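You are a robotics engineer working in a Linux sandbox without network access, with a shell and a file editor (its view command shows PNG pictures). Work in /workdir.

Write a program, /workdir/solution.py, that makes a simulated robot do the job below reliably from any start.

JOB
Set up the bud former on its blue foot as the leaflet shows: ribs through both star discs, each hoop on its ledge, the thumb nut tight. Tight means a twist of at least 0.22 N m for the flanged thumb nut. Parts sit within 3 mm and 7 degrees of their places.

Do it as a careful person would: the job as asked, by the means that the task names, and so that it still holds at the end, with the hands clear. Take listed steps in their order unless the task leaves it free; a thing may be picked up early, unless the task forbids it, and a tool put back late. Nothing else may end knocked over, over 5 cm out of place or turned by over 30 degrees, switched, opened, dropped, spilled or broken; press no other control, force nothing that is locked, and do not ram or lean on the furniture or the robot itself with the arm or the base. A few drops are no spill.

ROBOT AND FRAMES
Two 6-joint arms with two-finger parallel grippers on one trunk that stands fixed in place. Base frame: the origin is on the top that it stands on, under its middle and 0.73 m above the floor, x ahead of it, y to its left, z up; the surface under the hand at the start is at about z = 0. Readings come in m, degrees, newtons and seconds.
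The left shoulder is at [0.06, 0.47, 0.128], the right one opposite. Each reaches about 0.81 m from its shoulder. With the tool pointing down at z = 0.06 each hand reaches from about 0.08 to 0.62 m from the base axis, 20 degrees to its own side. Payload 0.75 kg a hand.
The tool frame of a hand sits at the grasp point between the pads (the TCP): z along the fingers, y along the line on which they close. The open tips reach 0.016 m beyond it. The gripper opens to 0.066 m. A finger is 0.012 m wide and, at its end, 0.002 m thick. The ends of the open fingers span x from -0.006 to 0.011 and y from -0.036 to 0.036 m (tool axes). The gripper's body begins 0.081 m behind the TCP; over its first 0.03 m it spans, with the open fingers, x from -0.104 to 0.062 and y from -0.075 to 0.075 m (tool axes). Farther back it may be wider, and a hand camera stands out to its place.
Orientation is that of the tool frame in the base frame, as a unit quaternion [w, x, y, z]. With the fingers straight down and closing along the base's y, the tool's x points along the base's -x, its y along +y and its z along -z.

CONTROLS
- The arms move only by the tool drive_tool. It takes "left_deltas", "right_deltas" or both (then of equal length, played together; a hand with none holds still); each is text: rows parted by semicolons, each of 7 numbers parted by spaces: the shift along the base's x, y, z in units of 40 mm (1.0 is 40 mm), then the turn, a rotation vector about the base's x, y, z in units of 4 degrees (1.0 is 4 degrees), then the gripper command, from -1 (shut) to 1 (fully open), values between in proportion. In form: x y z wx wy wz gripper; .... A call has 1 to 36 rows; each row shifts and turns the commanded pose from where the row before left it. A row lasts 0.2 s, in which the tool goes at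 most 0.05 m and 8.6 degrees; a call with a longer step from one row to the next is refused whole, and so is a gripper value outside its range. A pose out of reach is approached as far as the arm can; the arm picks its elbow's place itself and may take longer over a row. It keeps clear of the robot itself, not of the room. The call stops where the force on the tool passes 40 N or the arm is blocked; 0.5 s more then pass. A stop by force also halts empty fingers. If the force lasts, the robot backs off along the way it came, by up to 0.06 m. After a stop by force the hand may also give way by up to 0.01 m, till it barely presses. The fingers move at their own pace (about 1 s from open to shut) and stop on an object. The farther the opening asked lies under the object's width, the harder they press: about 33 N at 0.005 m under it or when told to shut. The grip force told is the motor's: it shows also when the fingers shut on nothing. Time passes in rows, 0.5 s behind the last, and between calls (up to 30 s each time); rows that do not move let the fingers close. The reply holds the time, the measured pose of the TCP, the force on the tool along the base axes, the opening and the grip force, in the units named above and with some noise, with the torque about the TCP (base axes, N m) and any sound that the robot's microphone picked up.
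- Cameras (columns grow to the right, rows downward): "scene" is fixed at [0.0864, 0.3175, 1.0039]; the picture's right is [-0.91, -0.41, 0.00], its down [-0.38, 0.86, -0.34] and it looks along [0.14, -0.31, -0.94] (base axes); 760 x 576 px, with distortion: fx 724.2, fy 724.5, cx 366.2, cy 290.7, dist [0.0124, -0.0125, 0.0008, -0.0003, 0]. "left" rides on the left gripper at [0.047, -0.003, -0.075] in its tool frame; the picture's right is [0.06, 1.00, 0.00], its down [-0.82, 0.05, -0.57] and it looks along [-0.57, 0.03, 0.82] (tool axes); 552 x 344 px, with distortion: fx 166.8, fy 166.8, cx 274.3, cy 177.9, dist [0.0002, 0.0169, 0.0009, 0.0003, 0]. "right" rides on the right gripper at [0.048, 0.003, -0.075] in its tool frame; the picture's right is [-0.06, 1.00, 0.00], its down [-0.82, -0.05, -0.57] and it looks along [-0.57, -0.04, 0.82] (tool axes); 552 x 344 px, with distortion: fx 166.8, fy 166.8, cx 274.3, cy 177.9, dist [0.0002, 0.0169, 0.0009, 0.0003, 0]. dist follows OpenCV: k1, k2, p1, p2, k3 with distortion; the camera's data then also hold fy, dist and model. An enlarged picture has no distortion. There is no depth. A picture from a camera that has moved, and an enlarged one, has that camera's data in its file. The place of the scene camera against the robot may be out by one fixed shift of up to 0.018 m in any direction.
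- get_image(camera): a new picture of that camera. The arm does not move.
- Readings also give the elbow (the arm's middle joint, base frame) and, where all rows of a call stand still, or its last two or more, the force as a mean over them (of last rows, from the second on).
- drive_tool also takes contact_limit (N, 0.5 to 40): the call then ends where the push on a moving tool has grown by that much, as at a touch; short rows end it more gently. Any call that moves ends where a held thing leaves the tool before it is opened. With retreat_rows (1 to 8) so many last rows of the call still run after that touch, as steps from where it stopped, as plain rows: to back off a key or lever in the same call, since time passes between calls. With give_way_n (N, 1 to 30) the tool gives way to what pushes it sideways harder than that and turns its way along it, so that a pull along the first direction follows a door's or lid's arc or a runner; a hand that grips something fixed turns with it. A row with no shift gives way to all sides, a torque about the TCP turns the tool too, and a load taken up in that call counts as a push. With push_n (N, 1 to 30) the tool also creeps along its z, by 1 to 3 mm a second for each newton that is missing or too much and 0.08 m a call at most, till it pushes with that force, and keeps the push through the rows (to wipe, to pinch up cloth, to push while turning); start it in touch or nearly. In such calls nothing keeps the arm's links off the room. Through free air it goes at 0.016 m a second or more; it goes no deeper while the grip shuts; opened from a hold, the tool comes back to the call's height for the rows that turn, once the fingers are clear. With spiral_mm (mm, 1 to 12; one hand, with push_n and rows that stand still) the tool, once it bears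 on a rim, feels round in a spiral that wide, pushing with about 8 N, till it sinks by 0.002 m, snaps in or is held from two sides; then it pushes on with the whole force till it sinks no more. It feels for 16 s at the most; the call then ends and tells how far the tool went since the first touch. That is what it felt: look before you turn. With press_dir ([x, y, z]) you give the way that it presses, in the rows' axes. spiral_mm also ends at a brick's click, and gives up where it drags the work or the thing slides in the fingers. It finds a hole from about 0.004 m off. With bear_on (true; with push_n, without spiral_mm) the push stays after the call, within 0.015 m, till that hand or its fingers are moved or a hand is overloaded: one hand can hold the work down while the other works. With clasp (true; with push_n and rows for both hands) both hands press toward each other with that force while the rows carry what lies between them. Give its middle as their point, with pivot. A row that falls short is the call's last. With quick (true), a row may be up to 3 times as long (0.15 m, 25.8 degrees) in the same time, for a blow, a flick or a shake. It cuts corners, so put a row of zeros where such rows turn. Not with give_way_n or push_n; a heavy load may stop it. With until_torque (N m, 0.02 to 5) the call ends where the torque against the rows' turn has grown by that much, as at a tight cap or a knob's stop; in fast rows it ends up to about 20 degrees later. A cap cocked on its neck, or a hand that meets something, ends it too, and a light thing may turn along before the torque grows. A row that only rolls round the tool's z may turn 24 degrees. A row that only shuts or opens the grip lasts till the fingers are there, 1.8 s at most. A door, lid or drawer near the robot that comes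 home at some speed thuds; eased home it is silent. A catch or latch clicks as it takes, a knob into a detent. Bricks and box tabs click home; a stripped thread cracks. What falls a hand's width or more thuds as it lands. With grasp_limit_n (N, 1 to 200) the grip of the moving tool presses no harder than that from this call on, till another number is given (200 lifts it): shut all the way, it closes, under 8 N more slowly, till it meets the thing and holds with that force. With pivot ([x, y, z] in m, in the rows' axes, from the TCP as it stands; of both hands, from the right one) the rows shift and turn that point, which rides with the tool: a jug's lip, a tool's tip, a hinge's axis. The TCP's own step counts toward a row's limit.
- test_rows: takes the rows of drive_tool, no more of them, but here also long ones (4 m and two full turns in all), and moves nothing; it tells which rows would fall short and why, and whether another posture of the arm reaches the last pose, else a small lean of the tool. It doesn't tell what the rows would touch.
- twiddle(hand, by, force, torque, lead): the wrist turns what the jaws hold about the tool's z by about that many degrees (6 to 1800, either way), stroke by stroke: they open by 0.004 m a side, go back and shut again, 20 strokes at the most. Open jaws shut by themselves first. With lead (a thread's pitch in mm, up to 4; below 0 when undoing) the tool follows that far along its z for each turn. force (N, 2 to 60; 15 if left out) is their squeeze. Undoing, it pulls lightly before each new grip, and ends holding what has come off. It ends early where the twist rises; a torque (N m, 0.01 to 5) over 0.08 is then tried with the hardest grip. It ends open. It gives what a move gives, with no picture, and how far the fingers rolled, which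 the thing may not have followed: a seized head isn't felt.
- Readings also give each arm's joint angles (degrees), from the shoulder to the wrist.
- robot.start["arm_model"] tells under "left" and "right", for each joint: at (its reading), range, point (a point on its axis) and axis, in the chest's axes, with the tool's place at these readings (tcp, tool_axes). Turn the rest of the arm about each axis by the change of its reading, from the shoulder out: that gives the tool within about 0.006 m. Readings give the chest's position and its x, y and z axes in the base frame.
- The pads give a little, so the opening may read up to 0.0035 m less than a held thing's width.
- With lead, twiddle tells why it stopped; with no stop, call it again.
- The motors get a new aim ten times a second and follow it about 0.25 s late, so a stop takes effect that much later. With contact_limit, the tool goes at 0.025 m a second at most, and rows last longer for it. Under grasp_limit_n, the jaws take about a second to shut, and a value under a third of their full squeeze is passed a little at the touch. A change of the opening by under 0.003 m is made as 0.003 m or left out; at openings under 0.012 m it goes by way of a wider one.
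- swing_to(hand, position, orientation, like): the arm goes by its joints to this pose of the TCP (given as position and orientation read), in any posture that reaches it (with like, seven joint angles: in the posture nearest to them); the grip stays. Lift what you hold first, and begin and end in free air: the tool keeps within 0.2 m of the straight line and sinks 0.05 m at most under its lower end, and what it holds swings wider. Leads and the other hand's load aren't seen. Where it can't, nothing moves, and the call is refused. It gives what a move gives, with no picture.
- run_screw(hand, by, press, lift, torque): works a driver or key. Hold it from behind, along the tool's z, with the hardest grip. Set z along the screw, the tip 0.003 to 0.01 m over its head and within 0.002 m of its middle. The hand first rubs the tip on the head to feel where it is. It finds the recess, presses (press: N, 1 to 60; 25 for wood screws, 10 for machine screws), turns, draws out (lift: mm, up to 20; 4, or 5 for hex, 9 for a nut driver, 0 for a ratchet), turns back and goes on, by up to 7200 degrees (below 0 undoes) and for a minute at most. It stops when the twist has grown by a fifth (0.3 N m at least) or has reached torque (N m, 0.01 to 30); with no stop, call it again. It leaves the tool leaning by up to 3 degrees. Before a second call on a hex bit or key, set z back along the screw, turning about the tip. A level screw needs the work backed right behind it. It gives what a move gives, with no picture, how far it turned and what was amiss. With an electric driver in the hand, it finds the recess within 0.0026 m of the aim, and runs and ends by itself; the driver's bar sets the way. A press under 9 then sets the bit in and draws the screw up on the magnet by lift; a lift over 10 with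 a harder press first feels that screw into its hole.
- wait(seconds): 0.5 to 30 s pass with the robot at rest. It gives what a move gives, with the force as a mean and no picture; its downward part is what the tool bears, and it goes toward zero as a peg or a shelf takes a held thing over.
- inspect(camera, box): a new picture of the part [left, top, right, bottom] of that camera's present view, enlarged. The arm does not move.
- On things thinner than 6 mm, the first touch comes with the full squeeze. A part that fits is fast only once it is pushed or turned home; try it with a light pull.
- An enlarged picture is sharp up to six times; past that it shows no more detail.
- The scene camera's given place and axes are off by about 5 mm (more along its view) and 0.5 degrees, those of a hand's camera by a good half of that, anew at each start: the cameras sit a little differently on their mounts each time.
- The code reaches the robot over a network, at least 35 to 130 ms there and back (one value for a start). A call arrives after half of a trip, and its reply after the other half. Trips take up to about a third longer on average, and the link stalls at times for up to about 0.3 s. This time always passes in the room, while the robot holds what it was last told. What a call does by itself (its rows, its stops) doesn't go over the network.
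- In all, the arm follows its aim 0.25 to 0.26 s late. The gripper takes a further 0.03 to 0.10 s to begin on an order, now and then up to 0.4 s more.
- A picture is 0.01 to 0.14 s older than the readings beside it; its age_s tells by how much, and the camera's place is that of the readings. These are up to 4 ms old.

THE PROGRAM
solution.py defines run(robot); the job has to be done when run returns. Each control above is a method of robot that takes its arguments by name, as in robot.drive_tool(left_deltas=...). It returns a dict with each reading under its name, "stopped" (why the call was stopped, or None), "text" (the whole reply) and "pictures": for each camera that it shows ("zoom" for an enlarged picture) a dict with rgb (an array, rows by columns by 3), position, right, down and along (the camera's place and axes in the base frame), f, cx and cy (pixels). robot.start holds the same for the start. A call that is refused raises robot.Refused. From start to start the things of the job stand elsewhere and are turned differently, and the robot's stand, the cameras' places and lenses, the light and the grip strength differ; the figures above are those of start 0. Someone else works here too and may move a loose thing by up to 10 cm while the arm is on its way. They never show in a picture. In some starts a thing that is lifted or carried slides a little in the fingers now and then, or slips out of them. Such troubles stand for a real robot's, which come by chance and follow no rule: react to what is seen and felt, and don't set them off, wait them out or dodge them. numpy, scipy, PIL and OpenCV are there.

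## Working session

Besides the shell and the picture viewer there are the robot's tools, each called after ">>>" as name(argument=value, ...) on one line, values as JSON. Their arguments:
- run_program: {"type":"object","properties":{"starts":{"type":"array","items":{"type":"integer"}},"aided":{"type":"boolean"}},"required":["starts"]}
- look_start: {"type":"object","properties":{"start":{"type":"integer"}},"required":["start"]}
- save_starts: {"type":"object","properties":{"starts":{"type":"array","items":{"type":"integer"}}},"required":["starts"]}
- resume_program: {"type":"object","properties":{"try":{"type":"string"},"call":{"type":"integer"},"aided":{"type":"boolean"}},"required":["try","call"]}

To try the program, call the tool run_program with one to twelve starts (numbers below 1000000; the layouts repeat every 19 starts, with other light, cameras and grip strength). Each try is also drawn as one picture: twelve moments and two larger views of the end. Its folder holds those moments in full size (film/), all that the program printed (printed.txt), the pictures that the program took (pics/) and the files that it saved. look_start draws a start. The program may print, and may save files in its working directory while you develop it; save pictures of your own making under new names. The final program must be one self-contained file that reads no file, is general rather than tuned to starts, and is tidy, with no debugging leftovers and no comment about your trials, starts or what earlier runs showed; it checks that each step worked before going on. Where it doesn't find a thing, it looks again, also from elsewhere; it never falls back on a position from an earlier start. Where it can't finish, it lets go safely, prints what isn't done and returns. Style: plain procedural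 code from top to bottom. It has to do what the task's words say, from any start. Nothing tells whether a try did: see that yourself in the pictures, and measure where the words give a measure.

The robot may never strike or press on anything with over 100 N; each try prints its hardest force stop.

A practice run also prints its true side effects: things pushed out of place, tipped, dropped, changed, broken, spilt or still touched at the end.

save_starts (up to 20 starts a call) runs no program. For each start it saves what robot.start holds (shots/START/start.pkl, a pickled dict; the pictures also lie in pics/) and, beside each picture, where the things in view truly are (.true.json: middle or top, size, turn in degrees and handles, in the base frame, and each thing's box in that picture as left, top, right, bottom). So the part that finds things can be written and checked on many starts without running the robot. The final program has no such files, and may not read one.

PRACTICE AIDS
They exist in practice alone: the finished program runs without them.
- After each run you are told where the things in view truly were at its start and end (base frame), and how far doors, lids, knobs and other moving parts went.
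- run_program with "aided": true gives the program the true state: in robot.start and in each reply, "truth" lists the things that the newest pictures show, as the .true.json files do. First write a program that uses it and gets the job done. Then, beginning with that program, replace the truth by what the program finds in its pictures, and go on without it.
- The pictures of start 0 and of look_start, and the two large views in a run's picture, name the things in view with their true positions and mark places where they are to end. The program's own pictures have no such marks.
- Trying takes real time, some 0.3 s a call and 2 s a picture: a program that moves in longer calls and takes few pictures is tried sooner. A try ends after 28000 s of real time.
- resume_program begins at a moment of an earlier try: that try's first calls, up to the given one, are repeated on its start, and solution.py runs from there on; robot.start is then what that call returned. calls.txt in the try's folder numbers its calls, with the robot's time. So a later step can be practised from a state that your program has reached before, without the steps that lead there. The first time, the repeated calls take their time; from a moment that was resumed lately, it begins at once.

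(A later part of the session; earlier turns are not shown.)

```bash
cd /workdir && cat src/d_arm.py src/e_move.py src/f_look.py
```

```text
# ---------------------------------------------------------------- the arms' geometry

# Joints: the waist's azimuth, the upper arm's lean, the elbow's bend, and the wrist's roll, pitch and twist.
LOWEST = np.array([-125, -40, 8, -150, 16, -163])
HIGHEST = np.array([125, 78, 152, 150, 122, 163])
FRICTION = np.array([0.19, 0.67, 0.3, 0.2, 0.27, 0.25])
SAG = np.array([0, -0.95, -0.45, -0.4, -0.15, 0])
AIM_DOUBT = np.diag(np.square([8, 8, 10, 1.5, 1.5, 1.5]))
ROW_GRAIN = np.array([0.1, 0.1, 0.1, 0.01, 0.01, 0.01])
FULL_OPENING = 66.0
FINGERTIPS = np.array([2.5, 0, 16])


def finger_shape(side):
    cuts = [prism(np.array([(x0, y0), (x1, y0), (x1, y1), (x0, y1)]) * (1, side), z, z)
            for x0, x1, y0, y1, z in ((-2.6, 7.6, 0, 1.7, 16), (-19.5, 16.4, 4.8, 21.8, -29.4), (-31, 31, 7, 30, -48), (-31, 31, 9, 31, -81))]
    return shape([np.vstack(cuts[:2]), np.vstack(cuts[1:])], 3)


FINGERS = {side: finger_shape(side) for side in (1, -1)}
GRIPPER = shape([block(-36, 36, -79, 79, -138, -77), block(-112, 66, -31, 31, -145, -72), block(-48, 48, -48, 48, -235, -135)], 4)
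FOREARM = shape([block(-50, 50, -50, 50, -330, 30)], 8)

state = {}
arms = {}
things = {}
fixtures = {}
chance = np.random.default_rng(0)


def make_arm(model, chest):
    """An arm's size, and its calibration: joint offsets, the camera's offset on its mount, and the joints' sag."""
    point, tcp = np.array(model["point"]) * 1000, np.array(model["tcp"]) * 1000
    return dict(shoulder=point[1] + np.array(chest) * 1000, upper=norm(point[3] - point[1]), fore=norm(point[5] - point[3]),
                hand=norm(tcp - point[5]), cal=np.zeros(16), tips=[], doubt=AIM_DOUBT,
                grip=1.0, load=None, hold=SAME, width=FULL_OPENING)


def links(arm, q):
    """Poses of the forearm at the wrist and of the tool."""
    elbow = pose(arm["shoulder"], (0, 0, q[0])) @ pose(turn=(0, q[1], 0)) @ pose((0, 0, arm["upper"]), (0, q[2], 0))
    wrist = elbow @ pose((0, 0, arm["fore"]), (0, 0, q[3]))
    return wrist, wrist @ pose(turn=(0, q[4], 0)) @ pose((0, 0, arm["hand"]), (0, 0, q[5]))


def joints_for(arm, T):
    """Elbow-up joint angles that put the tool at T; the arm is stretched where T is out of reach."""
    d = T[:3, 3] - arm["hand"] * T[:3, 2] - arm["shoulder"]
    a, b = arm["upper"], arm["fore"]
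    c = min(max(norm(d), 50), a + b - 1e-3)
    bend = np.degrees(np.arccos((c * c - a * a - b * b) / (2 * a * b)))
    lean = np.degrees(np.arccos(unit(d)[2]) - np.arccos((a * a + c * c - b * b) / (2 * a * c)))
    W = (spin(azimuth(d)) @ pose(turn=(0, lean + bend, 0)))[:3, :3].T @ T[:3, :3]
    return np.array([azimuth(d), lean, bend, azimuth(W[:, 2]), tilt_of(W), azimuth(W[2] * (-1, 1, 0))])


def leverage(q):
    """How hard the arm's weight pulls on each joint, as a share of the most that it can."""
    lean, fore, roll, pitch = np.radians([q[1], q[1] + q[2], q[3], q[4]])
    return np.array([0, np.sin(lean), np.sin(fore), -np.sin(fore) * np.sin(roll) * np.sin(pitch),
                     np.sin(fore) * np.cos(roll) * np.cos(pitch) + np.cos(fore) * np.sin(pitch), 0])


def joint_errors(cal, q):
    """How far the joints truly are from what their motors read: a fixed offset and a sag under weight."""
    return cal[:6] + np.r_[0, cal[12:], 0] * leverage(q)


def tool_at(arm, q):
    """Where the tool truly is when the motors read q."""
    return links(arm, q + joint_errors(arm["cal"], q))[1]


def joints_to(arm, T):
    """What the motors must read for the tool to be truly at T."""
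    q = joints_for(arm, T)
    return q - joint_errors(arm["cal"], q - arm["cal"][:6])


def eased(arm, T, slack):
    """The pose T; where the arm would be near full stretch, tipped toward the shoulder by up to the slack."""
    reach = T[:3, 3] - arm["hand"] * T[:3, 2] - arm["shoulder"]
    axis, excess = np.cross(T[:3, 2], unit(reach)), norm(reach) + 3 * (1 + slack) - arm["upper"] - arm["fore"]
    return nudged(T, np.r_[0, 0, 0, unit(axis) * min(slack, np.degrees(excess / arm["hand"] / norm(axis)))]) if excess > 0 else T


def backed(arm, T, far):
    """The tool drawn back from the pose T."""
    return eased(arm, T @ pose(-far * Z), far / 10)


def strain(arm, q):
    """How awkward a posture is; endless beyond the joints' ranges or with the elbow out to the side of the table."""
    spare = np.minimum(q - LOWEST, HIGHEST - q)
    sideways = arm["upper"] * np.sin(np.radians(q[1] - 11)) * np.sin(np.radians(q[0])) * np.sign(arm["shoulder"][1])
    if spare.min() < -2.5 * bool(arm["load"]) or sideways > 60 + 10 * bool(arm["load"]):
        return np.inf
    return np.exp(-spare / 12).sum() + 32 * np.exp(-spare[2] / 6) + (q[3] / 120) ** 2


def hand_solids(tool, opening):
    return [(body, tool @ pose((0, side * opening / 2, 0))) for side, body in FINGERS.items()] + [(GRIPPER, tool)]


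def solids(arm, q, opening):
    wrist, tool = links(arm, q + joint_errors(arm["cal"], q))
    return hand_solids(tool, opening) + [(FOREARM, wrist)]


# ---------------------------------------------------------------- moving the arms

class Trouble(Exception):
    """A step did not come out as it should."""


def other(hand):
    return "right" if hand == "left" else "left"


def read_pose(hand):
    w, x, y, z = state["readings"][hand + "_orientation"]
    return pose(np.array(state["readings"][hand + "_position"]) * 1000, Rotation.from_quat([x, y, z, w]).as_rotvec(degrees=True))


def joints_now(hand):
    return joints_for(arms[hand], read_pose(hand))


def tool_pose(hand):
    return tool_at(arms[hand], joints_now(hand))


def opening_now(hand):
    return state["readings"][hand + "_grip_width"] * 1000


def play(hand, steps, **options):
    """Drive the hand by the steps, one row each."""
    arm = arms[hand]
    for first in range(0, len(steps), 36):
        rows = ["%.5f %.5f %.5f %.5f %.5f %.5f %.3f" % (*s[:3] / 40, *s[3:] / 4, arm["grip"]) for s in steps[first:first + 36]]
        reply = state["robot"].drive_tool(**{hand + "_deltas": "; ".join(rows)}, **options)
        state["readings"].update(reply)
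        if reply["stopped"]:
            forget_aim(hand)
            raise Trouble(f"the {hand} hand was stopped: {reply['stopped']}")


def drive(hand, path, **options):
    """Command the motors through the joint angles of the path, in steps as fine as the rows can be."""
    arm, steps = arms[hand], []
    if min(q[2] for q in path) < min(6, joints_now(hand)[2] - 2):
        raise Trouble(f"the {hand} arm does not reach that far")
    for q in path:
        T = links(arm, q)[1]
        whole = gap(arm["aim"], T)
        for left in range(int(max(norm(whole[:3]) / 45, norm(whole[3:]) / 8)) + 1, 0, -1):
            steps.append(np.round(gap(arm["aim"], T) / left / ROW_GRAIN) * ROW_GRAIN)
            arm["aim"] = nudged(arm["aim"], steps[-1])
    play(hand, steps, **options)


def lag(q, way):
    """How far each motor trails its command in a posture while it turns that way, by weight and by friction."""
    load = leverage(q)
    sag = SAG * (load + (0, 0.85 * load[2], 0, 0, 0, 0))
    return sag + way * FRICTION * (1 + 0.55 * np.abs(sag))


def forget_aim(hand):
    """Where the command is not known, take it that the arm rests just behind it."""
    q = joints_now(hand)
    arms[hand].update(aim=links(arms[hand], q + lag(q, 0))[1], doubt=AIM_DOUBT)


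def correct_aim(hand, goal, moved):
    """After a move in free air, what the moving joints missed tells where the command really is."""
    arm, q = arms[hand], joints_now(hand)
    miss, T = (q - goal)[moved], links(arm, q)[1]
    H = np.transpose([10 * (joints_for(arm, pose(d[:3]) @ T @ pose(turn=d[3:])) - q) for d in np.eye(6) / 10])[moved]
    P = arm["doubt"] + 0.001 * AIM_DOUBT
    gain = P @ H.T @ np.linalg.inv(H @ P @ H.T + (0.04 + max(np.abs(miss).max() - 1, 0) ** 2) * np.eye(len(H)))
    fix = gain @ miss
    arm.update(aim=pose(fix[:3]) @ arm["aim"] @ pose(turn=fix[3:]), doubt=P - gain @ H @ P)


def follow(hand, path, free=True):
    """Follow the path and come to rest at its end. Each joint is led by as much as it trails its command."""
    ways, before = np.clip(np.diff(path, axis=0) / 0.025, -1, 1), joints_now(hand)
    rows = [q + lag(q, way) for q, way in zip(path[1:], ways)]
    drive(hand, rows + [rows[-1]] * 2 + [path[-1] + lag(path[-1], 0)])
    moved = (np.abs(ways[-4:].mean(0)) == 1) & (np.abs(joints_now(hand) - before) > 0.5)
    if free and moved.any():
        correct_aim(hand, path[-1], moved)


def line(hand, A, B, pace):
    step = gap(A, B)
    count = int(max(norm(step[:3]) / pace, norm(step[3:]) / 3)) + 1
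    return [joints_to(arms[hand], eased(arms[hand], nudged(A, step * k / count), 1.5)) for k in range(count + 1)]


def glide(hand, T, pace=6, free=True):
    """Move the tool straight to T by pace millimetres a row."""
    follow(hand, line(hand, tool_pose(hand), T, pace), free)


def land(hand, T, within, back, point=(0, 0, 0)):
    """Glide to T. The joints stick in short moves, so after a miss at the given point of the tool, go back and return."""
    for tries_left in range(5, -1, -1):
        glide(hand, T, 3)
        miss = apply(inv(T) @ tool_pose(hand), point) - point
        log("land", miss, gap(T, tool_pose(hand))[3:])
        if (np.abs(miss) < within).all() or not tries_left:
            return
        glide(hand, back, 4, False)


def set_jaws(hand, opening):
    arms[hand]["grip"] = np.clip(2 * opening / FULL_OPENING - 1, -1, 1)
    play(hand, [np.zeros(6)])


def body_of(name):
    return KINDS[things[name]["kind"]]["body"]


def part_pose(hand):
    return tool_pose(hand) @ arms[hand]["hold"]


def on_foot(T):
    return things["foot"]["T"] @ T


def bodies(without=()):
    """Shape and pose of each part whose place is known, those in a hand included."""
    for hand, arm in arms.items():
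        if arm["load"]:
            things[arm["load"]]["T"] = part_pose(hand)
    for thing in things.values():
        if thing["seat"] is not None:
            thing["T"] = on_foot(thing["seat"])
    return [(body_of(name), t["T"]) for name, t in things.items() if t["T"] is not None and name not in without]


def obstacles(hand, without=(), other_hand=True):
    """Points on all that the hand must not touch."""
    solid = [*bodies([*without, arms[hand]["load"]]), *fixtures.values()]
    if other_hand:
        solid += solids(arms[other(hand)], joints_now(other(hand)), opening_now(other(hand)))
    return np.vstack([apply(T, body["skin"]) for body, T in solid])


def room(hand, q, cloud):
    """The clearance of the hand and its load in a posture."""
    arm = arms[hand]
    load = [(KINDS[things[arm["load"]]["kind"]]["carried"], tool_at(arm, q) @ arm["hold"])] if arm["load"] else []
    return clearance(load + solids(arm, q, opening_now(hand)), cloud)


def spaced(arm, stops, pace):
    """Joint angles through the stops, about pace millimetres apart at the hand."""
    path = [stops[0]]
    for a, b in zip(stops, stops[1:]):
        places = [tool_at(arm, q) for q in np.linspace(a, b, 5)]
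        steps = np.array([gap(A, B) for A, B in zip(places, places[1:])])
        length = max(norm(steps[:, :3]).sum(), 4 * norm(steps[:, 3:]).sum(), 4 * np.abs(b - a).max())
        path += list(np.linspace(a, b, int(length / pace) + 2)[1:])
    return path


def raised(arm, q, shift):
    """A posture with the hand shifted as far as the arm reaches."""
    T = pose(shift) @ tool_at(arm, q)
    wrist = T[:3, 3] - arm["hand"] * T[:3, 2] - arm["shoulder"]
    high = joints_to(arm, pose(unit(wrist) * min(0, 590 - norm(wrist))) @ T)
    high[5] = q[5] + wrap(high[5] - q[5])
    return np.clip(high, LOWEST + 1, HIGHEST - 1)


def route(hand, goal):
    """Postures on a way to the goal that keeps clear of everything. Branches grow from both ends, upward at first."""
    arm, start, cloud = arms[hand], joints_now(hand), obstacles(hand)
    ends = [(room(hand, q, cloud), tool_at(arm, q)) for q in (start, goal)]

    def clear(q, margin):
        away = [(space, gap(T, tool_at(arm, q))) for space, T in ends]
        needed = min(margin, *[space - 1.5 + 0.12 * max(norm(d[:3]) + norm(d[3:]) - 20, 0) for space, d in away])
        return (strain(arm, np.clip(q, LOWEST, HIGHEST)) < np.inf or np.abs(q - start).max() < 8) and room(hand, q, cloud) >= needed

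    def joined(a, b, margin):
        return all(clear(q, margin) for q in chance.permutation(spaced(arm, [a, b], 12)))

    for margin in (20, 12, 7):
        trees = [[start]], [[goal]]
        for k in range(240):
            tree, branch = trees[k % 2], trees[k % 2][0]
            if k < 12:
                q = raised(arm, branch[0], (0, 0, (0, 30, 60, 100, 150, 200)[k // 2]))
            else:
                branch = tree[chance.integers(len(tree))]
                twisted = branch[-1] + chance.normal(0, (0, 0, 0, 8, 8, 15)) * (k // 2 % 3)
                q = raised(arm, twisted, chance.uniform((-70, -70, 0), (70, 70, 110)))
            if joined(branch[-1], q, margin):
                tree.append(branch + [q] * (k > 1))
                for far in sorted(trees[1 - k % 2], key=lambda b: norm(b[-1] - q))[:7]:
                    if joined(q, far[-1], margin):
                        return (tree[-1] + far[::-1])[::-1 if k % 2 else 1]
    raise Trouble(f"no free way for the {hand} hand")


def travel(hand, goal):
    """Go to a posture by a free way, slowly at its two ends."""
    path = spaced(arms[hand], route(hand, goal), 7)
    picked, k = [], 0
    while k < len(path) - 1:
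        picked.append(path[k])
        k += min(4, 1 + min(k, len(path) - k - 1) // 5)
    follow(hand, picked + [goal])
    if np.abs(joints_now(hand) - goal).max() > 1.5:
        forget_aim(hand)


def park(hand):
    """Bring the hand to rest high above its own side of the table."""
    arm = arms[hand]
    goal = joints_to(arm, pose(arm["shoulder"] + (290, 0, 120), (0, 165, 0)))
    if np.abs(goal - joints_now(hand)).max() > 5:
        travel(hand, goal)


# ---------------------------------------------------------------- cameras and calibration

def eye_pose(arm, q, cal):
    return links(arm, q + joint_errors(cal, q))[1] @ pose(cal[6:9], cal[9:12]) @ arm["mount"]


def picture(camera, points, margin=0):
    """A new view, enlarged to the points and a margin of millimetres round them."""
    whole = dict(state["lenses"][camera])
    if camera in arms:
        whole["T"] = eye_pose(arms[camera], joints_now(camera), arms[camera]["cal"])
    size = np.array(whole["rgb"].shape[1::-1])
    points = np.vstack([np.array(points) + margin * s * whole["T"][:3, k] for s in (-1, 1) for k in (0, 1)])
    uv = np.clip(project(whole, points), 0, size)
    span = np.round(size * np.clip((np.ptp(uv, axis=0) / size).max(), 1 / 6, 1))
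    corner = np.clip(np.round((uv.min(0) + uv.max(0) - span) / 2), 0, size - span)
    state["readings"].update(state["robot"].inspect(camera=camera, box=[int(v) for v in [*corner, *corner + span]]))
    view = dict(make_view(state["readings"]["pictures"]["zoom"]), T=whole["T"])
    view["fingers"] = [b for hand in arms for b in solids(arms[hand], joints_now(hand), opening_now(hand))[:2 if hand == camera else 4]]
    if camera in arms:
        view.update(q=joints_now(camera), T=eye_pose(arms[camera], joints_now(camera), arms[camera]["cal"]))
    return view


def sight_fingers(hand):
    """Note where the camera sees the point between its own fingertips."""
    arm, T = arms[hand], tool_pose(hand)
    view = dict(picture(hand, apply(T, block(-15, 15, -45, 45, -10, 18))), fingers=())
    parts = [(body, pose((0, side * (opening_now(hand) + 1) / 2, 0))) for side, body in FINGERS.items()]
    T, share, _ = match(view, parts, [T], 40, (3, 3, 3, 0.3, 0.3, 0.3))
    log("tips", share, apply(inv(tool_pose(hand)) @ T, FINGERTIPS) - FINGERTIPS)
    if share > 0.75:
        arm["tips"].append(apply(arm["mount"] @ inv(view["T"]) @ T, FINGERTIPS))


def calibrate(hand, view, T, cov):
    """Add a sighting of the foot, and fit both arms' calibration and the foot's place to all sightings so far."""
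    cov = cov + np.diag(np.square([0.3, 0.3, 0.3, 0.08, 0.08, 0.08]))
    state["sightings"].append((hand, view["q"], inv(view["T"]) @ T, np.linalg.cholesky(np.linalg.inv(cov)).T))
    spread = np.tile([3, 1, 1, 4, 3, 3, 3, 3, 3, 0.3, 0.3, 0.3, 0.4, 0.4, 0.4, 0.6], 2)
    F = things["foot"]["T"]

    def misses(x):
        foot, cal = pose((x[32], x[33], 0), (0, 0, x[34])), dict(zip(arms, (x[:16], x[16:32])))
        each = [weight @ gap(foot, eye_pose(arms[h], q, cal[h]) @ seen) for h, q, seen, weight in state["sightings"]]
        each += [2 * (apply(pose(cal[h][6:9], cal[h][9:12]), tips) - FINGERTIPS) for h in arms for tips in arms[h]["tips"]]
        return np.concatenate([x[:32] / spread, (x[32:34] - F[:2, 3]) / 100] + [m / (1 + m @ m / 25) ** 0.25 for m in each])

    x = least_squares(misses, np.r_[arms["left"]["cal"], arms["right"]["cal"], F[:2, 3], azimuth(F[:3, 0])], max_nfev=8).x
    arms["left"]["cal"], arms["right"]["cal"], things["foot"]["T"] = x[:16], x[16:32], pose((x[32], x[33], 0), (0, 0, x[34]))
    view["T"] = eye_pose(arms[hand], view["q"], arms[hand]["cal"])
    log("cal", hand, len(state["sightings"]), x[32:], gap(things["foot"]["T"], view["T"] @ state["sightings"][-1][2]), arms[hand]["cal"])


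def gazing(arm, target, distance, turn, tilt, roll=0):
    """The tool's pose whose camera looks at the target: turned from the arm's own side, tilted from above, and rolled."""
    gaze = spin(azimuth(target - arm["shoulder"]) + turn) @ pose(turn=(0, 180 - tilt, 0)) @ spin(roll)
    return pose(target) @ gaze @ pose((0, 0, -distance), (0, 10, 0)) @ pose(-arm["mount"][:3, 3])


def vantage(hand, target, distance, turn=0, tilt=40, roll=0):
    """A free posture whose camera looks at the target about as asked."""
    arm, cloud, options = arms[hand], obstacles(hand), []
    for far, a, b in product((1, 1.15, 1.3), range(-60, 61, 20), (-20, -10, 0, 10, 20, 30)):
        q = joints_to(arm, gazing(arm, target, far * distance, turn + a, tilt + b, roll))
        options.append((strain(arm, q) + 8 * (far - 1) + abs(a) / 30 + abs(b) / 15, q))
    for cost, q in sorted(options, key=cheapness):
        if cost < np.inf and room(hand, q, cloud) > 25:
            return q
    raise Trouble(f"the {hand} hand finds no place to look from")


def table_grid(spacing):
    """Places on that part of the table where the parts of the kit may lie."""
    back = fixtures["leaflet"][1][0, 3]
    return np.array([(x, y, 0) for x in np.arange(spacing / 2, back + 40, spacing) for y in np.arange(spacing / 2 - 320, 520, spacing)])


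def sight_foot_roughly(hand):
    """The first sighting, while the hand's true direction is unknown: the foot is the large blue patch."""
    F = things["foot"]["T"]
    view = picture(hand, [F[:3, 3]], 170)
    red, green, blue = cv2.GaussianBlur(view["rgb"], (0, 0), 2).astype(np.float32).transpose(2, 0, 1)
    mask = ((blue > 1.25 * red + 5) & (blue > green)).astype(np.float32)
    places = table_grid(6)
    plate = np.array([(x, y, PLATE_TOP) for r in (30, 50, 68) for x, y in circle(r, 12)])
    cover = sample(mask, project(view, places[:, None] + plate)).mean(1)
    place = places[cover >= 0.9 * cover.max()].mean(0)
    poses = [pose(place + far * unit(place - view["T"][:3, 3]), (0, 0, azimuth(F[:3, 0]) + a))
             for far in (-30, -15, 0, 15, 30) for a in range(-20, 21, 5)]
    T, share, _ = match(view, [(body_of("foot"), SAME)], poses, 25, (20, 20, 20, 5, 5, 5), keep=6)
    if not state["sightings"] and cover.max() > 0.3:
        things["foot"]["T"] = pose(place, (0, 0, azimuth(T[:3, 0])))
    return view, T, share


def calibrate_hand(hand):
    """Look at the foot from several sides, since the readings are off by some degrees. Returns the views."""
    foot, views = [(body_of("foot"), SAME)], []
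    set_jaws(hand, FULL_OPENING)
    for turn, tilt, roll in 2 * [(0, 30, 0), (45, 40, 0), (45, 40, 45), (0, 60, 0), (-45, 40, -45), (-45, 40, 0), (0, 30, 60), (0, 30, -60)]:
        F = things["foot"]["T"]
        travel(hand, vantage(hand, F[:3, 3] + 50 * Z, 290 if views else 400, turn, tilt, roll))
        sight_fingers(hand)
        if views:
            view = picture(hand, [F[:3, 3] + 10 * Z, F[:3, 3] + 110 * Z], 80)
            T, share, _ = match(view, foot, [F @ spin(a) for a in (-4, -2, 0, 2, 4)], 60, (12, 12, 12, 3, 3, 3), keep=5)
        else:
            view, T, share = sight_foot_roughly(hand)
        keep("cal", view, share=share, T=T)
        if share > 0.5:
            calibrate(hand, view, *fit([view], foot, T, (20, 20, 20, 5, 5, 5), (), (3, 2, 2))[::2])
            views.append(view)
        if len(views) == 7:
            return views
    raise Trouble(f"the {hand} camera does not find the foot")
```

```bash
cd /workdir && cat src/g_find.py
```

```text
# ---------------------------------------------------------------- finding the parts

TABLE_MIDDLE, TABLE_REACH = np.array([290.0, 100.0, 0.0]), 420
MAP_PIXEL = 1.25
ASLANT = (6, 6, 10, 12, 12, 6)


def missing(names):
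    return [name for name in names if things[name]["T"] is None]


def pending(kind):
    return [name for name, thing in things.items() if thing["kind"] == kind and thing["seat"] is None]


def racked():
    return [name for name in RIBS if not things[name]["touched"]]


def socket(name):
    """The pose of a rib that stands upright in its place in the rack."""
    return things["rack"]["T"] @ pose(RIBS.index(name) * RACK_PITCH * Y)


def about_tab(T, turn, lift=0):
    return T @ pose(TAB + lift * Z, turn) @ pose(-TAB)


def leanings(T):
    """A rib may lean any way in its socket."""
    return [about_tab(T, (a, b, 0)) for a, b in product((0, -5, 5), (0, -5, 5))]


def lose(name):
    """The part is not where it was thought to be."""
    things[name].update(last=[things[name]["T"]], T=None, seat=None)


def find_leaflet(view):
    """The leaflet stands somewhere at the back of the table. The hands leave it some room till it is seen from near by."""
    poses = [pose((540, y, 0), (0, 0, a)) for y in (-100, 0, 100) for a in range(-12, 13, 2)]
    T, share, _ = match(view, [(LEAFLET, SAME)], poses, 70, (50, 60, 3, 0.5, 0.5, 6))
    log("leaflet", T[:3, 3], share)
    if share > 0.4:
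        fixtures["leaflet"] = LEAFLET, pose(-10 * X) @ levelled(T)


def top_view(views, middle, half, level, dark):
    """The views laid flat on a level with their edges averaged. For a dark part, darkness and its outline count too."""
    size = (2 * half + 1, 2 * half + 1)
    top = dict(T=pose(middle + (level + 5000) * Z, (180, 0, 0)), rgb=np.zeros(size, np.uint8), f=5000 / MAP_PIXEL, centre=half, dist=None)
    total, count = np.zeros((9, *size), np.float32), np.full(size, 0.3, np.float32)
    for view in views:
        free = np.full(view["rgb"].shape[:2], 255, np.uint8)
        for (body, T), part in product(view["fingers"][:2], (slice(0, 16), slice(16, 32))):
            cv2.fillConvexPoly(free, cv2.convexHull(project(view, apply(T, body["corners"][part])).astype(np.int32)), 0)
        square = prism(circle(100, 4), level, level)[:4] + view["T"][:3, 3] * (1, 1, 0)
        flatten = cv2.getPerspectiveTransform(*[project(v, square).astype(np.float32) for v in (view, top)])
        free = cv2.erode(cv2.warpPerspective(free, flatten, size), np.ones((15, 15), np.uint8))
        x, y, w, h = cv2.boundingRect(free)
        if w and h:
            crop = np.s_[y:y + h, x:x + w]
            flat = cv2.warpPerspective(cv2.GaussianBlur(view["rgb"], (0, 0), 0.8), flatten, size)[crop]
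            red, seen = flat[..., 0], free[crop] > 0
            for layer, values in zip(total, [*edge_maps(slopes_of(flat), 1.2), red < 0.8 * np.median(red[seen])]):
                layer[crop] += values * seen
            count[crop] += seen
    total /= count
    for layer, values in zip(total, edge_maps(slopes_of(200 + 52 * total[8] ** 2), 1.2) if dark else ()):
        layer += 2 * values
    return dict(top, maps=total[:8]), cv2.blur(total[8], (11, 11)) if dark else np.ones(size)


def taken(points):
    """Which of the points lie within something known, behind the robot or behind the leaflet."""
    solid = [(KINDS[t["kind"]]["hull"], t["T"]) for t in things.values() if t["T"] is not None and "hoop" not in t["kind"]]
    out = (points[..., 0] < 0) | (apply(inv(fixtures["leaflet"][1]), points)[..., 0] > 20)
    for body, T in [*solid, *fixtures.values()]:
        near = norm(points - apply(T, body["middle"])) < body["radius"]
        for planes in body["planes"]:
            out[near] |= (apply(inv(T), points[near]) @ planes[:, :3].T + planes[:, 3]).max(1) < 0
    return out


def distinct(kind, poses, apart, most=np.inf):
    """Of poses that put a part's middle in about the same place, only the first."""
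    middle, kept = KINDS[kind]["body"]["middle"], []
    for T in poses:
        if len(kept) < most and all(norm(apply(T, middle) - apply(K, middle)) > apart for K in kept):
            kept.append(T)
    return kept


def candidates(kind, views, middle, reach):
    """Free places where the outline of a part at rest suits the views best."""
    body, pixels, found = KINDS[kind]["body"], int(reach / MAP_PIXEL), []
    u, v = np.meshgrid(*2 * [np.linspace(-reach, reach, pixels // 2)])
    for level, rests in KINDS[kind]["rests"].items():
        top, darkness = top_view(views, middle, pixels + 64, level, "sleeve" in kind)
        free = ~taken(middle + np.dstack([u, -v, np.full(u.shape, 0.85 * apply(rests[0], body["middle"])[2])]))
        weight = darkness[64:-64, 64:-64] * cv2.resize(free.astype(np.float32), (2 * pixels + 1, 2 * pixels + 1))
        best = slide(top, [(body, SAME)], [pose(middle) @ R for R in rests], pixels, keep=200, most=120, weight=weight)
        found += distinct(kind, distinct(kind, best, 8, 4) + distinct(kind, best, 60, 3), 1)
    return found


def weigh(views, parts, T, spread):
    """Fit the parts to all views. They differ a little in their errors, so each one judges the result on its own."""
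    T = fit(views, parts, T, spread, bodies(), (6, 4, 3, 2))[0]
    counts = [len(seen_edges(v, [(b, T @ P) for b, P in parts], [*bodies(), *v["fingers"]])[0]) for v in views]
    shares = [n * match(v, parts, [T], 9, (2, 2, 1, 0.2, 0.2, 0.2), bodies(), 1)[1] for v, n in zip(views, counts) if n]
    return T, sum(shares) / (sum(counts) + min(parts[0][0]["radius"], 75))


def sleeve_candidates(name, views, T):
    """A sleeve is blurred in views that are laid flat, so search round its pose in the nearest views themselves."""
    middle, found = apply(T, body_of(name)["middle"]) * (1, 1, 0), []
    views = [v for v in views if in_frame(v, project(v, middle), 20) and not hidden(middle[None], v["T"][:3, 3], v["fingers"])]
    for view, rests in product(sorted(views, key=lambda v: norm(v["T"][:2, 3] - middle[:2]))[:4], KINDS[name]["rests"].values()):
        reach = 18 * view["f"][0] / norm(middle - view["T"][:3, 3])
        found.append(match(view, [(body_of(name), SAME)], [pose(middle) @ R for R in rests], reach, (15, 15, 1, 0.3, 0.3, 8), keep=5))
    return [P for P, share, _ in sorted(found, key=lambda f: -f[1]) if share > 0.5]


def hung_candidates(name, views):
    """Poses that suit the views for a hoop which hangs on the former, with one side on a ledge or on the ribs' tops."""
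    perches = product(((0, 66, 85), (0, 56, 107), (0, 48, 125), (0, 39, 140), (0, 23, 158)), range(0, 360, 15), range(2, 70, 6))
    poses = [on_foot(spin(a) @ pose(perch, tilt * X) @ pose(-KINDS[name]["radius"] * Y)) for perch, a, tilt in perches]
    poses = [T for T in poses if apply(T, body_of(name)["corners"])[:, 2].min() > SOCKET_TOP]
    views = sorted(views, key=lambda view: norm(view["T"][:2, 3] - things["foot"]["T"][:2, 3]))[:3]
    return [T for view in views for T in slide(view, [(body_of(name), SAME)], poses, 8, bodies(), keep=4, most=120)]


def has_room(name, T):
    """Whether a part can be at T without passing through other things. A hoop cannot lie within the ribs."""
    skin = apply(T, body_of(name)["skin"])
    if name in HOOPS:
        return taken(skin + 3 * Z).mean() < 0.45 and clearance([(CAGE, things["foot"]["T"])], skin) > -9
    return taken(skin + 3 * Z).mean() < 0.15


def borne(name, T):
    """Whether a part at T rests on something, and neither floats nor lies sunk in the table."""
    lowest = apply(T, body_of(name)["corners"])[:, 2].min()
    return lowest > -5 and clearance([(body_of(name), T)], obstacles("left", [name], False)) < 6


def identify(names, views, middle, reach):
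    """Give each part the free place that the views bear out best, in doubt right side up. A fallen one may lie aslant."""
    fits = []
    for name in names:
        poses = candidates(things[name]["kind"], views, middle, reach)
        closer = distinct(name, [P for T in poses for P in sleeve_candidates(name, views, T)], 2) if "sleeve" in name else []
        fits += [(name, *weigh(views, [(body_of(name), SAME)], T, (4, 4, 1, 0.3, 0.3, 6))) for T in poses + closer]
        if things[name]["touched"]:
            for T in poses + things[name]["last"] + (hung_candidates(name, views) if name in HOOPS else []):
                for _ in range(2):
                    T = fit(views, [(body_of(name), SAME)], T, ASLANT, bodies(), (12, 9, 6))[0]
                T, share = weigh(views, [(body_of(name), SAME)], T, ASLANT)
                fits += [(name, T, share - 0.05)] if borne(name, T) else []
    for name, T, share in sorted(fits, key=lambda f: 0.05 * (f[1][2, 2] < -0.5) - f[2]):
        log("cand", name, T[:3, 3], tilt_of(T), share)
        if things[name]["T"] is None and share > 0.6 and has_room(name, T):
            things[name]["T"] = squared(views, things[name]["kind"], T)


def in_socket(views, T):
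    """How well the views show a rib in the socket at T, and how it stands there."""
    tried = []
    for P in leanings(T):
        tried.append((weigh(views, [(body_of(RIBS[0]), SAME)], P, (1, 1, 1, 0.7, 0.7, 0.3))[1], P))
        if tried[0][0] > 0.6:
            break
    return max(tried, key=cheapness)


def identify_rack(views, middle, reach):
    """The rack looks much the same turned round or a place farther on; the ribs in it tell. A lost one may have fallen out."""
    slots = np.array([RIBS.index(name) for name in racked()])
    parts = [(body_of("rack"), SAME)] + [(body_of(RIBS[0]), pose(k * RACK_PITCH * Y)) for k in slots]
    poses = [T @ inv(RACK_MIDDLE) @ spin(a) @ RACK_MIDDLE for T in candidates("rack", views, middle, reach) for a in (0, 180)]
    fits = [fit(views, parts, T, (4, 4, 1, 0.3, 0.3, 2), bodies(), (6, 4, 3, 2)) for T in poses]
    T = max(fits, key=lambda f: f[1], default=[SAME])[0]
    shares, stands = zip(*[in_socket(views, T @ pose(k * RACK_PITCH * Y)) for k in range(-2, 10)])
    first = max(range(5), key=lambda k: np.take(shares, slots + k).sum())
    log("rack", np.array(shares), first, T[:3, 3], azimuth(T[:3, 1]))
    if np.take(shares, slots + first).max() > 0.6:
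        things["rack"]["T"] = T @ pose((first - 2) * RACK_PITCH * Y)
        for k in slots:
            gone = shares[k + first] < 0.5 and things[RIBS[k]]["last"]
            things[RIBS[k]].update(dict(touched=True) if gone else dict(T=stands[k + first]))


def refine_leaflet(views):
    parts, rough = [(LEAFLET, SAME)], fixtures["leaflet"][1]
    fits = [fit(views, parts, rough @ pose((x, y, 0)), (5, 10, 1, 0.5, 0.5, 2)) for x in range(-18, 37, 6) for y in (-12, 0, 12)]
    T, share = weigh(views, parts, max(fits, key=lambda f: f[1])[0], (5, 10, 1, 0.5, 0.5, 2))
    log("leaflet", rough[:3, 3], T[:3, 3], share)
    if share > 0.5:
        fixtures["leaflet"] = LEAFLET, T


def add_stand(name, first, second, pieces):
    """A stand that reaches from under one part to under another."""
    if name not in fixtures and not missing([first, second]):
        a, b = things[first]["T"][:3, 3], things[second]["T"][:3, 3]
        fixtures[name] = shape(pieces(norm(b - a)), 1), pose(a * (1, 1, 0), (0, 0, azimuth(b - a)))


def peg_board(length):
    return [block(-42, length + 42, -32, 32, 0, 12)] + [rod(5, 12, 32, 12) + k * length / 3 * X for k in (1, 2)]


def hoop_rails(length):
    return [block(-78, length + 68, y0, y1, 0, top) for y0, y1, top in ((-30, 30, 12), (-26, -17, 27.5), (17, 26, 27.5))]


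def identify_all(views):
    """The plainest parts come first, so that their places and their stands are ruled out for the others."""
    identify(missing(["wide disc", "narrow disc", *HOOPS]), views, TABLE_MIDDLE, TABLE_REACH)
    add_stand("board", "wide disc", "narrow disc", peg_board)
    add_stand("rails", "large hoop", "middle hoop", hoop_rails)
    if missing(racked()):
        for name in ["rack", *racked()]:
            things[name]["T"] = None
        identify_rack(views, TABLE_MIDDLE, TABLE_REACH)
    identify(missing(["short sleeve", "long sleeve", "nut"]) + missing(RIBS)[:1], views, TABLE_MIDDLE, TABLE_REACH)


def survey_views(hand, places):
    views = []
    for place in places:
        try:
            travel(hand, vantage(hand, place, 380, 0, 10))
        except Trouble:
            continue
        views.append(picture(hand, [place], 150))
        keep("survey", views[-1])
    return views


def survey_places(hand, shift=0):
    """A round over the hand's half of the table."""
    rows = (-20, -200) if hand == "right" else (150, 350)
    return [np.array([x + shift, y + shift, 0.0]) for y, order in zip(rows, (1, -1)) for x in (130, 300, 450)[::order]]


def survey(mishaps):
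    """Calibrate both hands on the foot, which is first looked for straight ahead, and find all the parts."""
    things["foot"]["T"], state["sightings"], views = pose((320, 0, 0) + 50 * bool(mishaps) * heading(120 * mishaps)), [], []
    fixtures["unseen"] = shape([block(40, 540, -330, 440, 0, 165)], 8), SAME
    for hand in arms:
        park(hand)
    for camera in ("scene", *arms):
        if "leaflet" not in fixtures:
            find_leaflet(picture(camera, [TABLE_MIDDLE], 2000))
    if "leaflet" not in fixtures:
        raise Trouble("the leaflet is nowhere to be seen")
    for hand in ("right", "left"):
        sightings = calibrate_hand(hand)
        views += [(hand, view) for view in survey_views(hand, survey_places(hand))]
        park(hand)
    for hand, view in views:
        view["T"] = eye_pose(arms[hand], view["q"], arms[hand]["cal"])
    views = [view for _, view in views]
    things["foot"]["T"] = squared(sightings, "foot", things["foot"]["T"])
    del fixtures["unseen"]
    refine_leaflet(views)
    identify_all(views)
    find_again([name for name in things if name != "rack"])


def nearest_hand(place):
    return min(arms, key=lambda hand: norm(place - arms[hand]["shoulder"]))


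def find_again(names):
    """Look for those of the parts that are missing: round the place where each was last, then all over the table."""
    for name in missing(names):
        for T in things[name]["last"]:
            place = apply(T, body_of(name)["middle"]) * (1, 1, 0)
            hand = nearest_hand(place)
            park(other(hand))
            identify([name], survey_views(hand, [place + 70 * heading(a) for a in (0, 120, 240)]), place, 160)
    for shift in (50, -50):
        if missing(names):
            views = []
            for hand in arms:
                park(other(hand))
                views += survey_views(hand, survey_places(hand, shift))
            identify_all(views)


def find_foot(hand):
    """The foot stands loose, so it may have been moved. Till a rib locks the discs, only the sockets tell its turn."""
    F = levelled(things["foot"]["T"])
    travel(hand, vantage(hand, F[:3, 3] + 50 * Z, 350, 0, 25))
    view = picture(hand, [F[:3, 3] + 10 * Z, F[:3, 3] + 110 * Z], 170)
    poses = [pose((x, y, 0)) @ F @ spin(a) for x, y, a in product((-80, 0, 80), (-80, 0, 80), range(-20, 21, 5))]
    T, share, _ = match(view, assembly(), poses, 50 * view["f"][0] / 350, (40, 40, 2, 0.4, 0.4, 5), keep=6)
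    log("refoot", share, gap(F, T))
    keep("refoot", view, name="foot", T=T, share=share)
    if share > 0.5:
        things["foot"]["T"] = T
    if share > 0.5 and pending("rib") == RIBS:
        view, poses = picture(hand, [T[:3, 3] + 20 * Z], 70), [T @ spin(a) for a in range(-6, 7, 2)]
        things["foot"]["T"] = match(view, assembly()[:1], poses, 10, (2, 2, 2, 0.4, 0.4, 2), bodies(["foot"]), 6)[0]
        log("refoot2", gap(F, things["foot"]["T"]))
        keep("refoot2", view, name="foot", T=things["foot"]["T"], share=share)


def start_up(robot):
    """Note the arms, the parts to be found, and the room to keep out of: the robot's stand and the work next to it."""
    start = robot.start
    state.update(robot=robot, readings=dict(start), observer=None,
                 lenses={c: make_view(p) for c, p in start["pictures"].items()})
    for hand in ("left", "right"):
        arm = arms[hand] = make_arm(start["arm_model"][hand], start["chest position"])
        arm.update(aim=read_pose(hand), mount=inv(read_pose(hand)) @ state["lenses"][hand]["T"])
        fixtures[hand + " base"] = shape([rod(110, 0, 25), rod(70, 25, 170)], 6), pose(arm["shoulder"] * (1, 1, 0))
    for name in [*KINDS, *RIBS]:
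        if name != "rib":
            things[name] = dict(kind="rib" if name.startswith("rib") else name, T=None, seat=None, last=[], touched=False)
    fixtures["mast"] = shape([rod(50, 0, 55), rod(40, 55, 110), apply(pose((0, 0, 90), (0, -19, 0)), rod(24, 0, 600))], 4), SAME
    fixtures["other work"] = shape([block(170, 700, -800, -330, 0, 110)], 8), SAME
    fixtures["other leaflet"] = LEAFLET, pose((470, -560, 0))
    find_leaflet(state["lenses"]["scene"])
```

```bash
cd /workdir && cat src/i_act.py src/k_run.py
```

```text
# ---------------------------------------------------------------- taking and holding parts

PADS = pose((2.5, 0, 10))


def look_at(camera, name, poses, margin):
    return picture(camera, np.vstack([apply(T, KINDS[things[name]["kind"]]["hull"]["corners"]) for T in poses]), margin)


def sight(view, name, poses, doubt, spread):
    """Look for a part within doubt millimetres of one of the poses. Returns its pose and how well the view shows it."""
    reach = doubt * view["f"][0] / max(apply(inv(view["T"]), apply(poses[0], body_of(name)["middle"]))[2], 40)
    T, share, _ = match(view, [(body_of(name), SAME)], poses, min(reach, 90), spread, bodies([name]))
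    keep("sight", view, name=name, T=T, share=share)
    return T, share


def assembly():
    """The foot and the parts on it, in the foot's frame."""
    return [(body_of("foot"), SAME)] + [(body_of(n), t["seat"]) for n, t in things.items() if t["seat"] is not None]


def foot_in(view):
    """Where a view shows the foot with the parts on it, if it does."""
    F = levelled(things["foot"]["T"])
    loose = bodies(["foot"] + [n for n, t in things.items() if t["seat"] is not None])
    T, share, _ = match(view, assembly(), [F], 40, (3, 3, 2, 0.4, 0.4, 0.7), loose)
    log("foot", share, gap(things["foot"]["T"], T))
    keep("foot", view, name="foot", T=T, share=share)
    return T if share > 0.4 else None


def sight_foot(hand, points, needed=True):
    """Take the foot's place as this hand's camera sees it from here, so that the arm's own errors cancel."""
    view = picture(hand, apply(things["foot"]["T"], points), 10)
    F = foot_in(view)
    if F is not None:
        things["foot"]["T"] = F
    elif needed and not side_views("foot", things["foot"]["T"]):
        raise Trouble("the foot is not where it was")
    return view


def side_views(name, T):
    """The observing hand's view of a part at the former, if it has one, set right by where it shows the foot."""
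    if state["observer"] is None:
        return []
    view = look_at(state["observer"], name, [T], 15)
    F = foot_in(view)
    return [] if F is None else [dict(view, T=on_foot(inv(F)) @ view["T"])]


def sight_in_all(views, name, poses, doubt, spread):
    """Look for a part in the last of the views and fit it to them all, unless they bear out the first pose better."""
    seeds = poses[0], sight(views[-1], name, poses, doubt, spread)[0]
    return max((fit(views, [(body_of(name), SAME)], T, spread, bodies([name]), (5, 3, 2))[:2] for T in seeds), key=lambda f: f[1])


def holding(hand):
    return max(arms[hand]["width"] - 5, 0.4) < opening_now(hand) < arms[hand]["width"] + 3


def check_hold(hand):
    """Measure how the part sits in the fingers. It may have slid, or swung about the pads."""
    arm, name, before, pads = arms[hand], arms[hand]["load"], part_pose(hand), tool_pose(hand) @ PADS
    if not holding(hand):
        raise Trouble(f"the {name} has slipped in the fingers")
    if name in HOOPS:
        return
    axes = np.kron(np.eye(2), pads[:3, :3])
    axes[:3, 3:] = np.radians(np.cross(pads[:3, :3].T, before[:3, 3] - pads[:3, 3])).T
    spread = axes @ np.diag(np.square([1, 0.7, 1, 1.2, 2, 1.2])) @ axes.T
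    best, best_share = before, 0
    for swing, doubt, enough in ((0, 2, 0.8), (6, 9 if state["observer"] else 2, 0.65), (39, 12, 0)):
        poses = [pads @ pose(turn=a * Y) @ inv(pads) @ before for a in sorted(range(-swing, swing + 1, 3), key=abs)]
        if swing != 6:
            views = [look_at(hand, name, poses, doubt + 8)] + side_views(name, before)
        T, share = sight_in_all(views, name, poses, doubt, spread)
        log("hold", swing, share, gap(SAME, inv(pads) @ T @ inv(before) @ pads), opening_now(hand))
        if share > best_share + 0.06:
            best, best_share = T, share
        if best_share > enough:
            break
    if best_share < 0.4:
        raise Trouble(f"the camera does not make out the {name} in the fingers")
    arm["hold"] = inv(tool_pose(hand)) @ best


def rack_parts(name):
    """The names of the rack and the ribs in it, and their shapes and poses in the frame of this rib's socket."""
    group = [n for n in ["rack", *racked()] if not missing([n])]
    return group, [(body_of(n), inv(socket(name)) @ things[n]["T"]) for n in group]


def sight_rack(hand, name):
    """A rib seen edge on tells little of its place, so go by the whole rack."""
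    view, (group, parts) = look_at(hand, name, [things[name]["T"]], 25), rack_parts(name)
    T, whole, _ = match(view, parts, [socket(name)], 50, (5, 5, 2, 0.7, 0.7, 1), bodies(group))
    for n, (_, P) in zip(group, parts) if whole > 0.6 else ():
        things[n]["T"] = T @ P
    (_, upright), (P, share) = [sight(view, name, poses, 1.5, (1.5, 1.5, 2, 1, 1, 1.5)) for poses in ([T], leanings(T))]
    log("racked", whole, upright, share, gap(T, P))
    return P if share > upright + 0.12 else T


def take(hand, name, turn, G, width):
    """Close the fingers on a part, guided by the hand's camera. For a thin part on the table, their tips touch that."""
    arm, kind, T = arms[hand], things[name]["kind"], things[name]["T"] @ turn
    arm["width"] = width
    set_jaws(hand, jaws_for(width))
    travel(hand, joints_to(arm, backed(arm, undrooped(kind, T) @ G, 50)))
    T, doubt = (sight_rack(hand, name), 1.5) if name in racked() else (T, 10)
    for back, within in ((18, 3), (0, (0.9, 1, 1.8) if "disc" in name else (1.3, 1.8, 1.8))):
        view = look_at(hand, name, [T], doubt + 7)
        sideways = 2.5 if arms[other(hand)]["load"] else doubt
        fallen = things[name]["touched"] and not arms[other(hand)]["load"]
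        poses = [pose(z * Z) @ T for z in ((0, -3, 3, -6, 6) if fallen and back else (0,))]
        T, share = sight(view, name, poses, doubt, (sideways, sideways, 2, 0.7 + fallen, 0.7 + fallen, 2))
        log("see", name, share, gap(things[name]["T"] @ turn, T))
        if share < 0.55:
            let_go(hand)
            lose(name)
            raise Trouble(f"the {name} is not where it was")
        things[name]["T"], doubt, goal = T, min(doubt, 3), undrooped(kind, T) @ G
        above = min(apply(P, body["corners"])[:, 2].min() for body, P in hand_solids(goal, width))
        goal = pose(max(1.5 - above, 0) * Z) @ goal
        land(hand, backed(arm, goal, back), within, backed(arm, goal, back + 9), PADS[:3, 3])
    if above < 3:
        glide(hand, pose(-(max(above, 1.5) + 2) * Z) @ goal, 1, False)
    set_jaws(hand, 0)
    log("shut", opening_now(hand), state["readings"][hand + "_finger_force"], gap(tool_pose(hand), undrooped(kind, T) @ G), above)
    things[name]["touched"] = True
    if not holding(hand):
        let_go(hand)
        lose(name)
        raise Trouble(f"the fingers missed the {name}")
    hold = inv(tool_pose(hand)) @ undrooped(kind, squared([view], kind, T))
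    hold[1, 3] = inv(G)[1, 3]
    arm.update(load=name, hold=hold)


def let_go(hand):
    """Ease off, open the fingers and draw them back."""
    arm = arms[hand]
    if arm["load"]:
        things[arm["load"]]["T"], arm["load"] = part_pose(hand), None
    follow(hand, [joints_now(hand)] * 2, False)
    set_jaws(hand, jaws_for(arm["width"]))
    glide(hand, backed(arm, tool_pose(hand), 45), 4, False)


def carry(hand, poses, pace):
    """Bring the held part straight through the poses."""
    stops = [tool_pose(hand)] + [T @ inv(arms[hand]["hold"]) for T in poses]
    follow(hand, [joints_now(hand)] + [q for A, B in zip(stops, stops[1:]) for q in line(hand, A, B, pace)[1:]], False)


def lift_clear(hand):
    """Lift the held part out of whatever it stands in, the former included, and on till it has room."""
    name, T = arms[hand]["load"], part_pose(hand)
    x, y, z = apply(inv(things["foot"]["T"]), T[:3, 3])
    if name in RIBS and np.hypot(x, y) < 40 and z < 70:
        up = pose(max(PLATE_TOP + 20 - z, 0) * Z) @ T
        carry(hand, [up, up @ pose((42 - np.hypot(x, y), 0, 0))], 3)
    elif name not in RIBS + HOOPS and np.hypot(x, y) < 15 and z < ROD_TOP + 14:
        carry(hand, [pose((ROD_TOP + 14 - z) * Z) @ T], 4)
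    elif z < ROD_TOP:
        carry(hand, [P for P in way_out(things[name]["kind"], T) if P[2, 3] < ROD_TOP + 50], 4)
    for _ in range(5):
        q = joints_now(hand)
        if room(hand, q, obstacles(hand)) < 0:
            follow(hand, spaced(arms[hand], [q, raised(arms[hand], q, 25 * Z)], 4), False)


def unrack(hand):
    """Twist the held rib to and fro out of the rack, and check that the rack has stayed behind."""
    name, (group, parts) = arms[hand]["load"], rack_parts(arms[hand]["load"])
    S = pose(apply(part_pose(hand), TAB) - apply(socket(name), TAB)) @ socket(name)
    for twist in (1.5, 3, 3):
        carry(hand, [about_tab(S, twist * (-1) ** k * (k < 6) * Z, 2 * k) for k in range(1, 7)], 2)
        log("unrack", twist, apply(inv(S) @ part_pose(hand), TAB) - TAB)
        if apply(inv(S) @ part_pose(hand), TAB)[2] > 9:
            break
    carry(hand, [S @ pose(32 * Z)], 4)
    view, hung = look_at(hand, name, [S], 25), [about_tab(part_pose(hand), a * X) for a in range(-12, 13, 3)]
    down, up = [match(view, parts, poses, 12, (2, 2, 2, 1, 1, 1), bodies(group))[1] for poses in ([S], hung)]
    log("unracked", down, up, apply(inv(S) @ part_pose(hand), TAB) - TAB)
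    keep("unrack", view, name="rack", T=S @ parts[0][1])
    if up > max(down + 0.1, 0.5):
        carry(hand, [S], 3)
        let_go(hand)
        things[name]["touched"] = False
        raise Trouble(f"the {name} sticks in the rack")


def drag(name, hand, start, end):
    """Press the shut fingertips lightly on a part and draw it along."""
    log("DRAG", name, hand, start[:3, 3], end[:3, 3])
    arms[hand]["width"], things[name]["touched"] = -6, True
    park(other(hand))
    set_jaws(hand, 0)
    travel(hand, joints_to(arms[hand], backed(arms[hand], start, 50)))
    for T in start, pose(-6 * Z) @ start, pose(-6 * Z) @ end, pose(4 * Z) @ end:
        glide(hand, T, 3, False)
    let_go(hand)
    lose(name)


def pick(names, whim):
    """Pick up the first of the parts that a hand can take. One that has fallen into a tight spot is drawn out first."""
    plan = next(filter(None, (plan_pick(name, whim) for name in names)), None)
    if plan is None:
        ways = [plan_drag(hand, names[0]) for hand in arms if things[names[0]]["last"] and names[0] not in racked()]
        if ways and min(ways, key=cheapness)[1]:
            drag(names[0], *min(ways, key=cheapness)[1])
        raise Trouble(f"no hand can take the {names[0]}")
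    hand, lift = plan[0], unrack if plan[1] in racked() else lift_clear
    park(other(hand))
    take(*plan)
    lift(hand)
    check_hold(hand)
    return hand


def hand_over(giver, meeting, turn, G, width):
    """Pass the held part to the other hand in the air."""
    arm, name, taker = arms[giver], arms[giver]["load"], other(giver)
    log("HANDOVER", name, giver, meeting[:3, 3])
    park(taker)
    travel(giver, joints_to(arm, meeting @ inv(arm["hold"])))
    check_hold(giver)
    things[name]["T"] = part_pose(giver)
    take(taker, name, turn, G, width)
    let_go(giver)
    check_hold(taker)
    park(giver)
    return taker


def put_down(hand):
    """Lower the held part, as it hangs, to a place on the table with room for it to tip over, and let it go."""
    arm, name, T = arms[hand], arms[hand]["load"], part_pose(hand)
    kind, cloud, options = things[name]["kind"], obstacles(hand), []
    hull, G = KINDS[kind]["hull"], inv(arm["hold"])
    low = min(apply(P, body["corners"])[:, 2].min() for body, P in [(hull, T), *hand_solids(tool_pose(hand), FULL_OPENING)])
    for place, turn in product(table_grid(40), range(0, 360, 45)):
        P = pose(place + 2 * Z) @ spin(turn) @ pose(-np.r_[apply(T, hull["middle"])[:2], low]) @ T
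        space = norm(cloud[::5] - place).min()
        if space > 60 and clearance([(hull, pose(30 * Z) @ P)], cloud + 30 * Z) > 25:
            lane = reach_lane(hand, P @ G, arm["width"]) + [(way_out(kind, P)[-1] @ G, arm["width"])]
            options.append((norm(place - T[:3, 3]) / 100 + max(150 - space, 0) / 8, lane, P))
    P = best_lane(hand, options, cloud)[1]
    if P is None:
        raise Trouble(f"there is no free place for the {name}")
    travel(hand, joints_to(arm, way_out(kind, P)[-1] @ G))
    carry(hand, way_out(kind, P)[-2::-1] + [P], 3)
    let_go(hand)
    lose(name)


# ---------------------------------------------------------------- the job

STEPS = ["short sleeve", "wide disc", "long sleeve", "narrow disc"] + 8 * ["rib"] + HOOPS + ["nut"]


def install(kind, mishaps):
    """Set one part of a kind, going on from however things are. A hand that cannot set its part passes it on."""
    hand = next((h for h in arms if arms[h]["load"]), None)
    if hand and mishaps % 3 == 0:
        put_down(hand)
    if not any(arm["load"] for arm in arms.values()):
        if mishaps or missing(pending(kind)) == pending(kind):
            find_again(pending(kind))
        names = sorted((name for name in pending(kind) if not missing([name])), key=lambda name: -things[name]["T"][0, 3])
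        if not names:
            raise Trouble(f"the {kind} is nowhere to be seen")
        hand = pick(np.roll(names, -(mishaps // 3)).tolist(), min(mishaps, 3))
    for _ in range(4):
        held = hand, arms[hand]["load"], inv(arms[hand]["hold"]), arms[hand]["width"]
        cost, placing = best_place(*held, obstacles(hand, (), False))
        passing, plan = plan_handover(*held, placings(other(hand), held[1])) if cost > HANDOVER_COST + 3 else (np.inf, None)
        if placing and cost < HANDOVER_COST + passing:
            return set_part(hand, *placing)
        if plan is None:
            break
        hand = hand_over(hand, *plan)
    raise Trouble(f"no hand can set the {kind}")


def draw_back():
    """Bring both hands into free air, each with its part if it still holds one."""
    state["observer"] = None
    for hand in sorted(arms, key=lambda h: arms[h]["load"] is not None):
        name = arms[hand]["load"]
        if name and holding(hand):
            lift_clear(hand)
        elif name or room(hand, joints_now(hand), obstacles(hand)) < 15:
            let_go(hand)
            if name:
                lose(name)


def do_step(kind, left, mishaps):
    """Do one step of the leaflet, with so many parts of its kind left. After a mishap the hands draw back first."""
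    if mishaps:
        draw_back()
        hand = min(arms, key=lambda h: (arms[h]["load"] is not None, h != nearest_hand(things["foot"]["T"][:3, 3])))
        find_foot(hand)
        if "last set" in state and missing(state["last set"][:1]):
            confirm(hand, *state["last set"])
    if len(pending(kind)) == left:
        install(kind, mishaps)
    if kind == "nut":
        tighten()


def stand_down(mishaps):
    """Put down whatever is still held and bring both hands clear."""
    draw_back()
    for hand in sorted(arms, reverse=mishaps % 2):
        if arms[hand]["load"]:
            put_down(hand)
        park(hand)


def persist(action, *details):
    """Go on trying an action, which is told the number of mishaps so far. Returns whether it worked in the end."""
    for mishaps in range(9):
        try:
            action(*details, mishaps)
            return True
        except Exception as trouble:
            print(f"Mishap: {trouble}")
    return False


def run(robot):
    start_up(robot)
    steps = list(STEPS)
    if persist(survey):
        while steps and persist(do_step, steps[0], len(pending(steps[0]))):
            steps.pop(0)
            checkpoint(steps[:1])
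    if not persist(stand_down):
        steps.append("bringing the hands clear")
    print("Not done: " + ", ".join(steps) if steps else "The bud former is set up and its nut is tight.")
```

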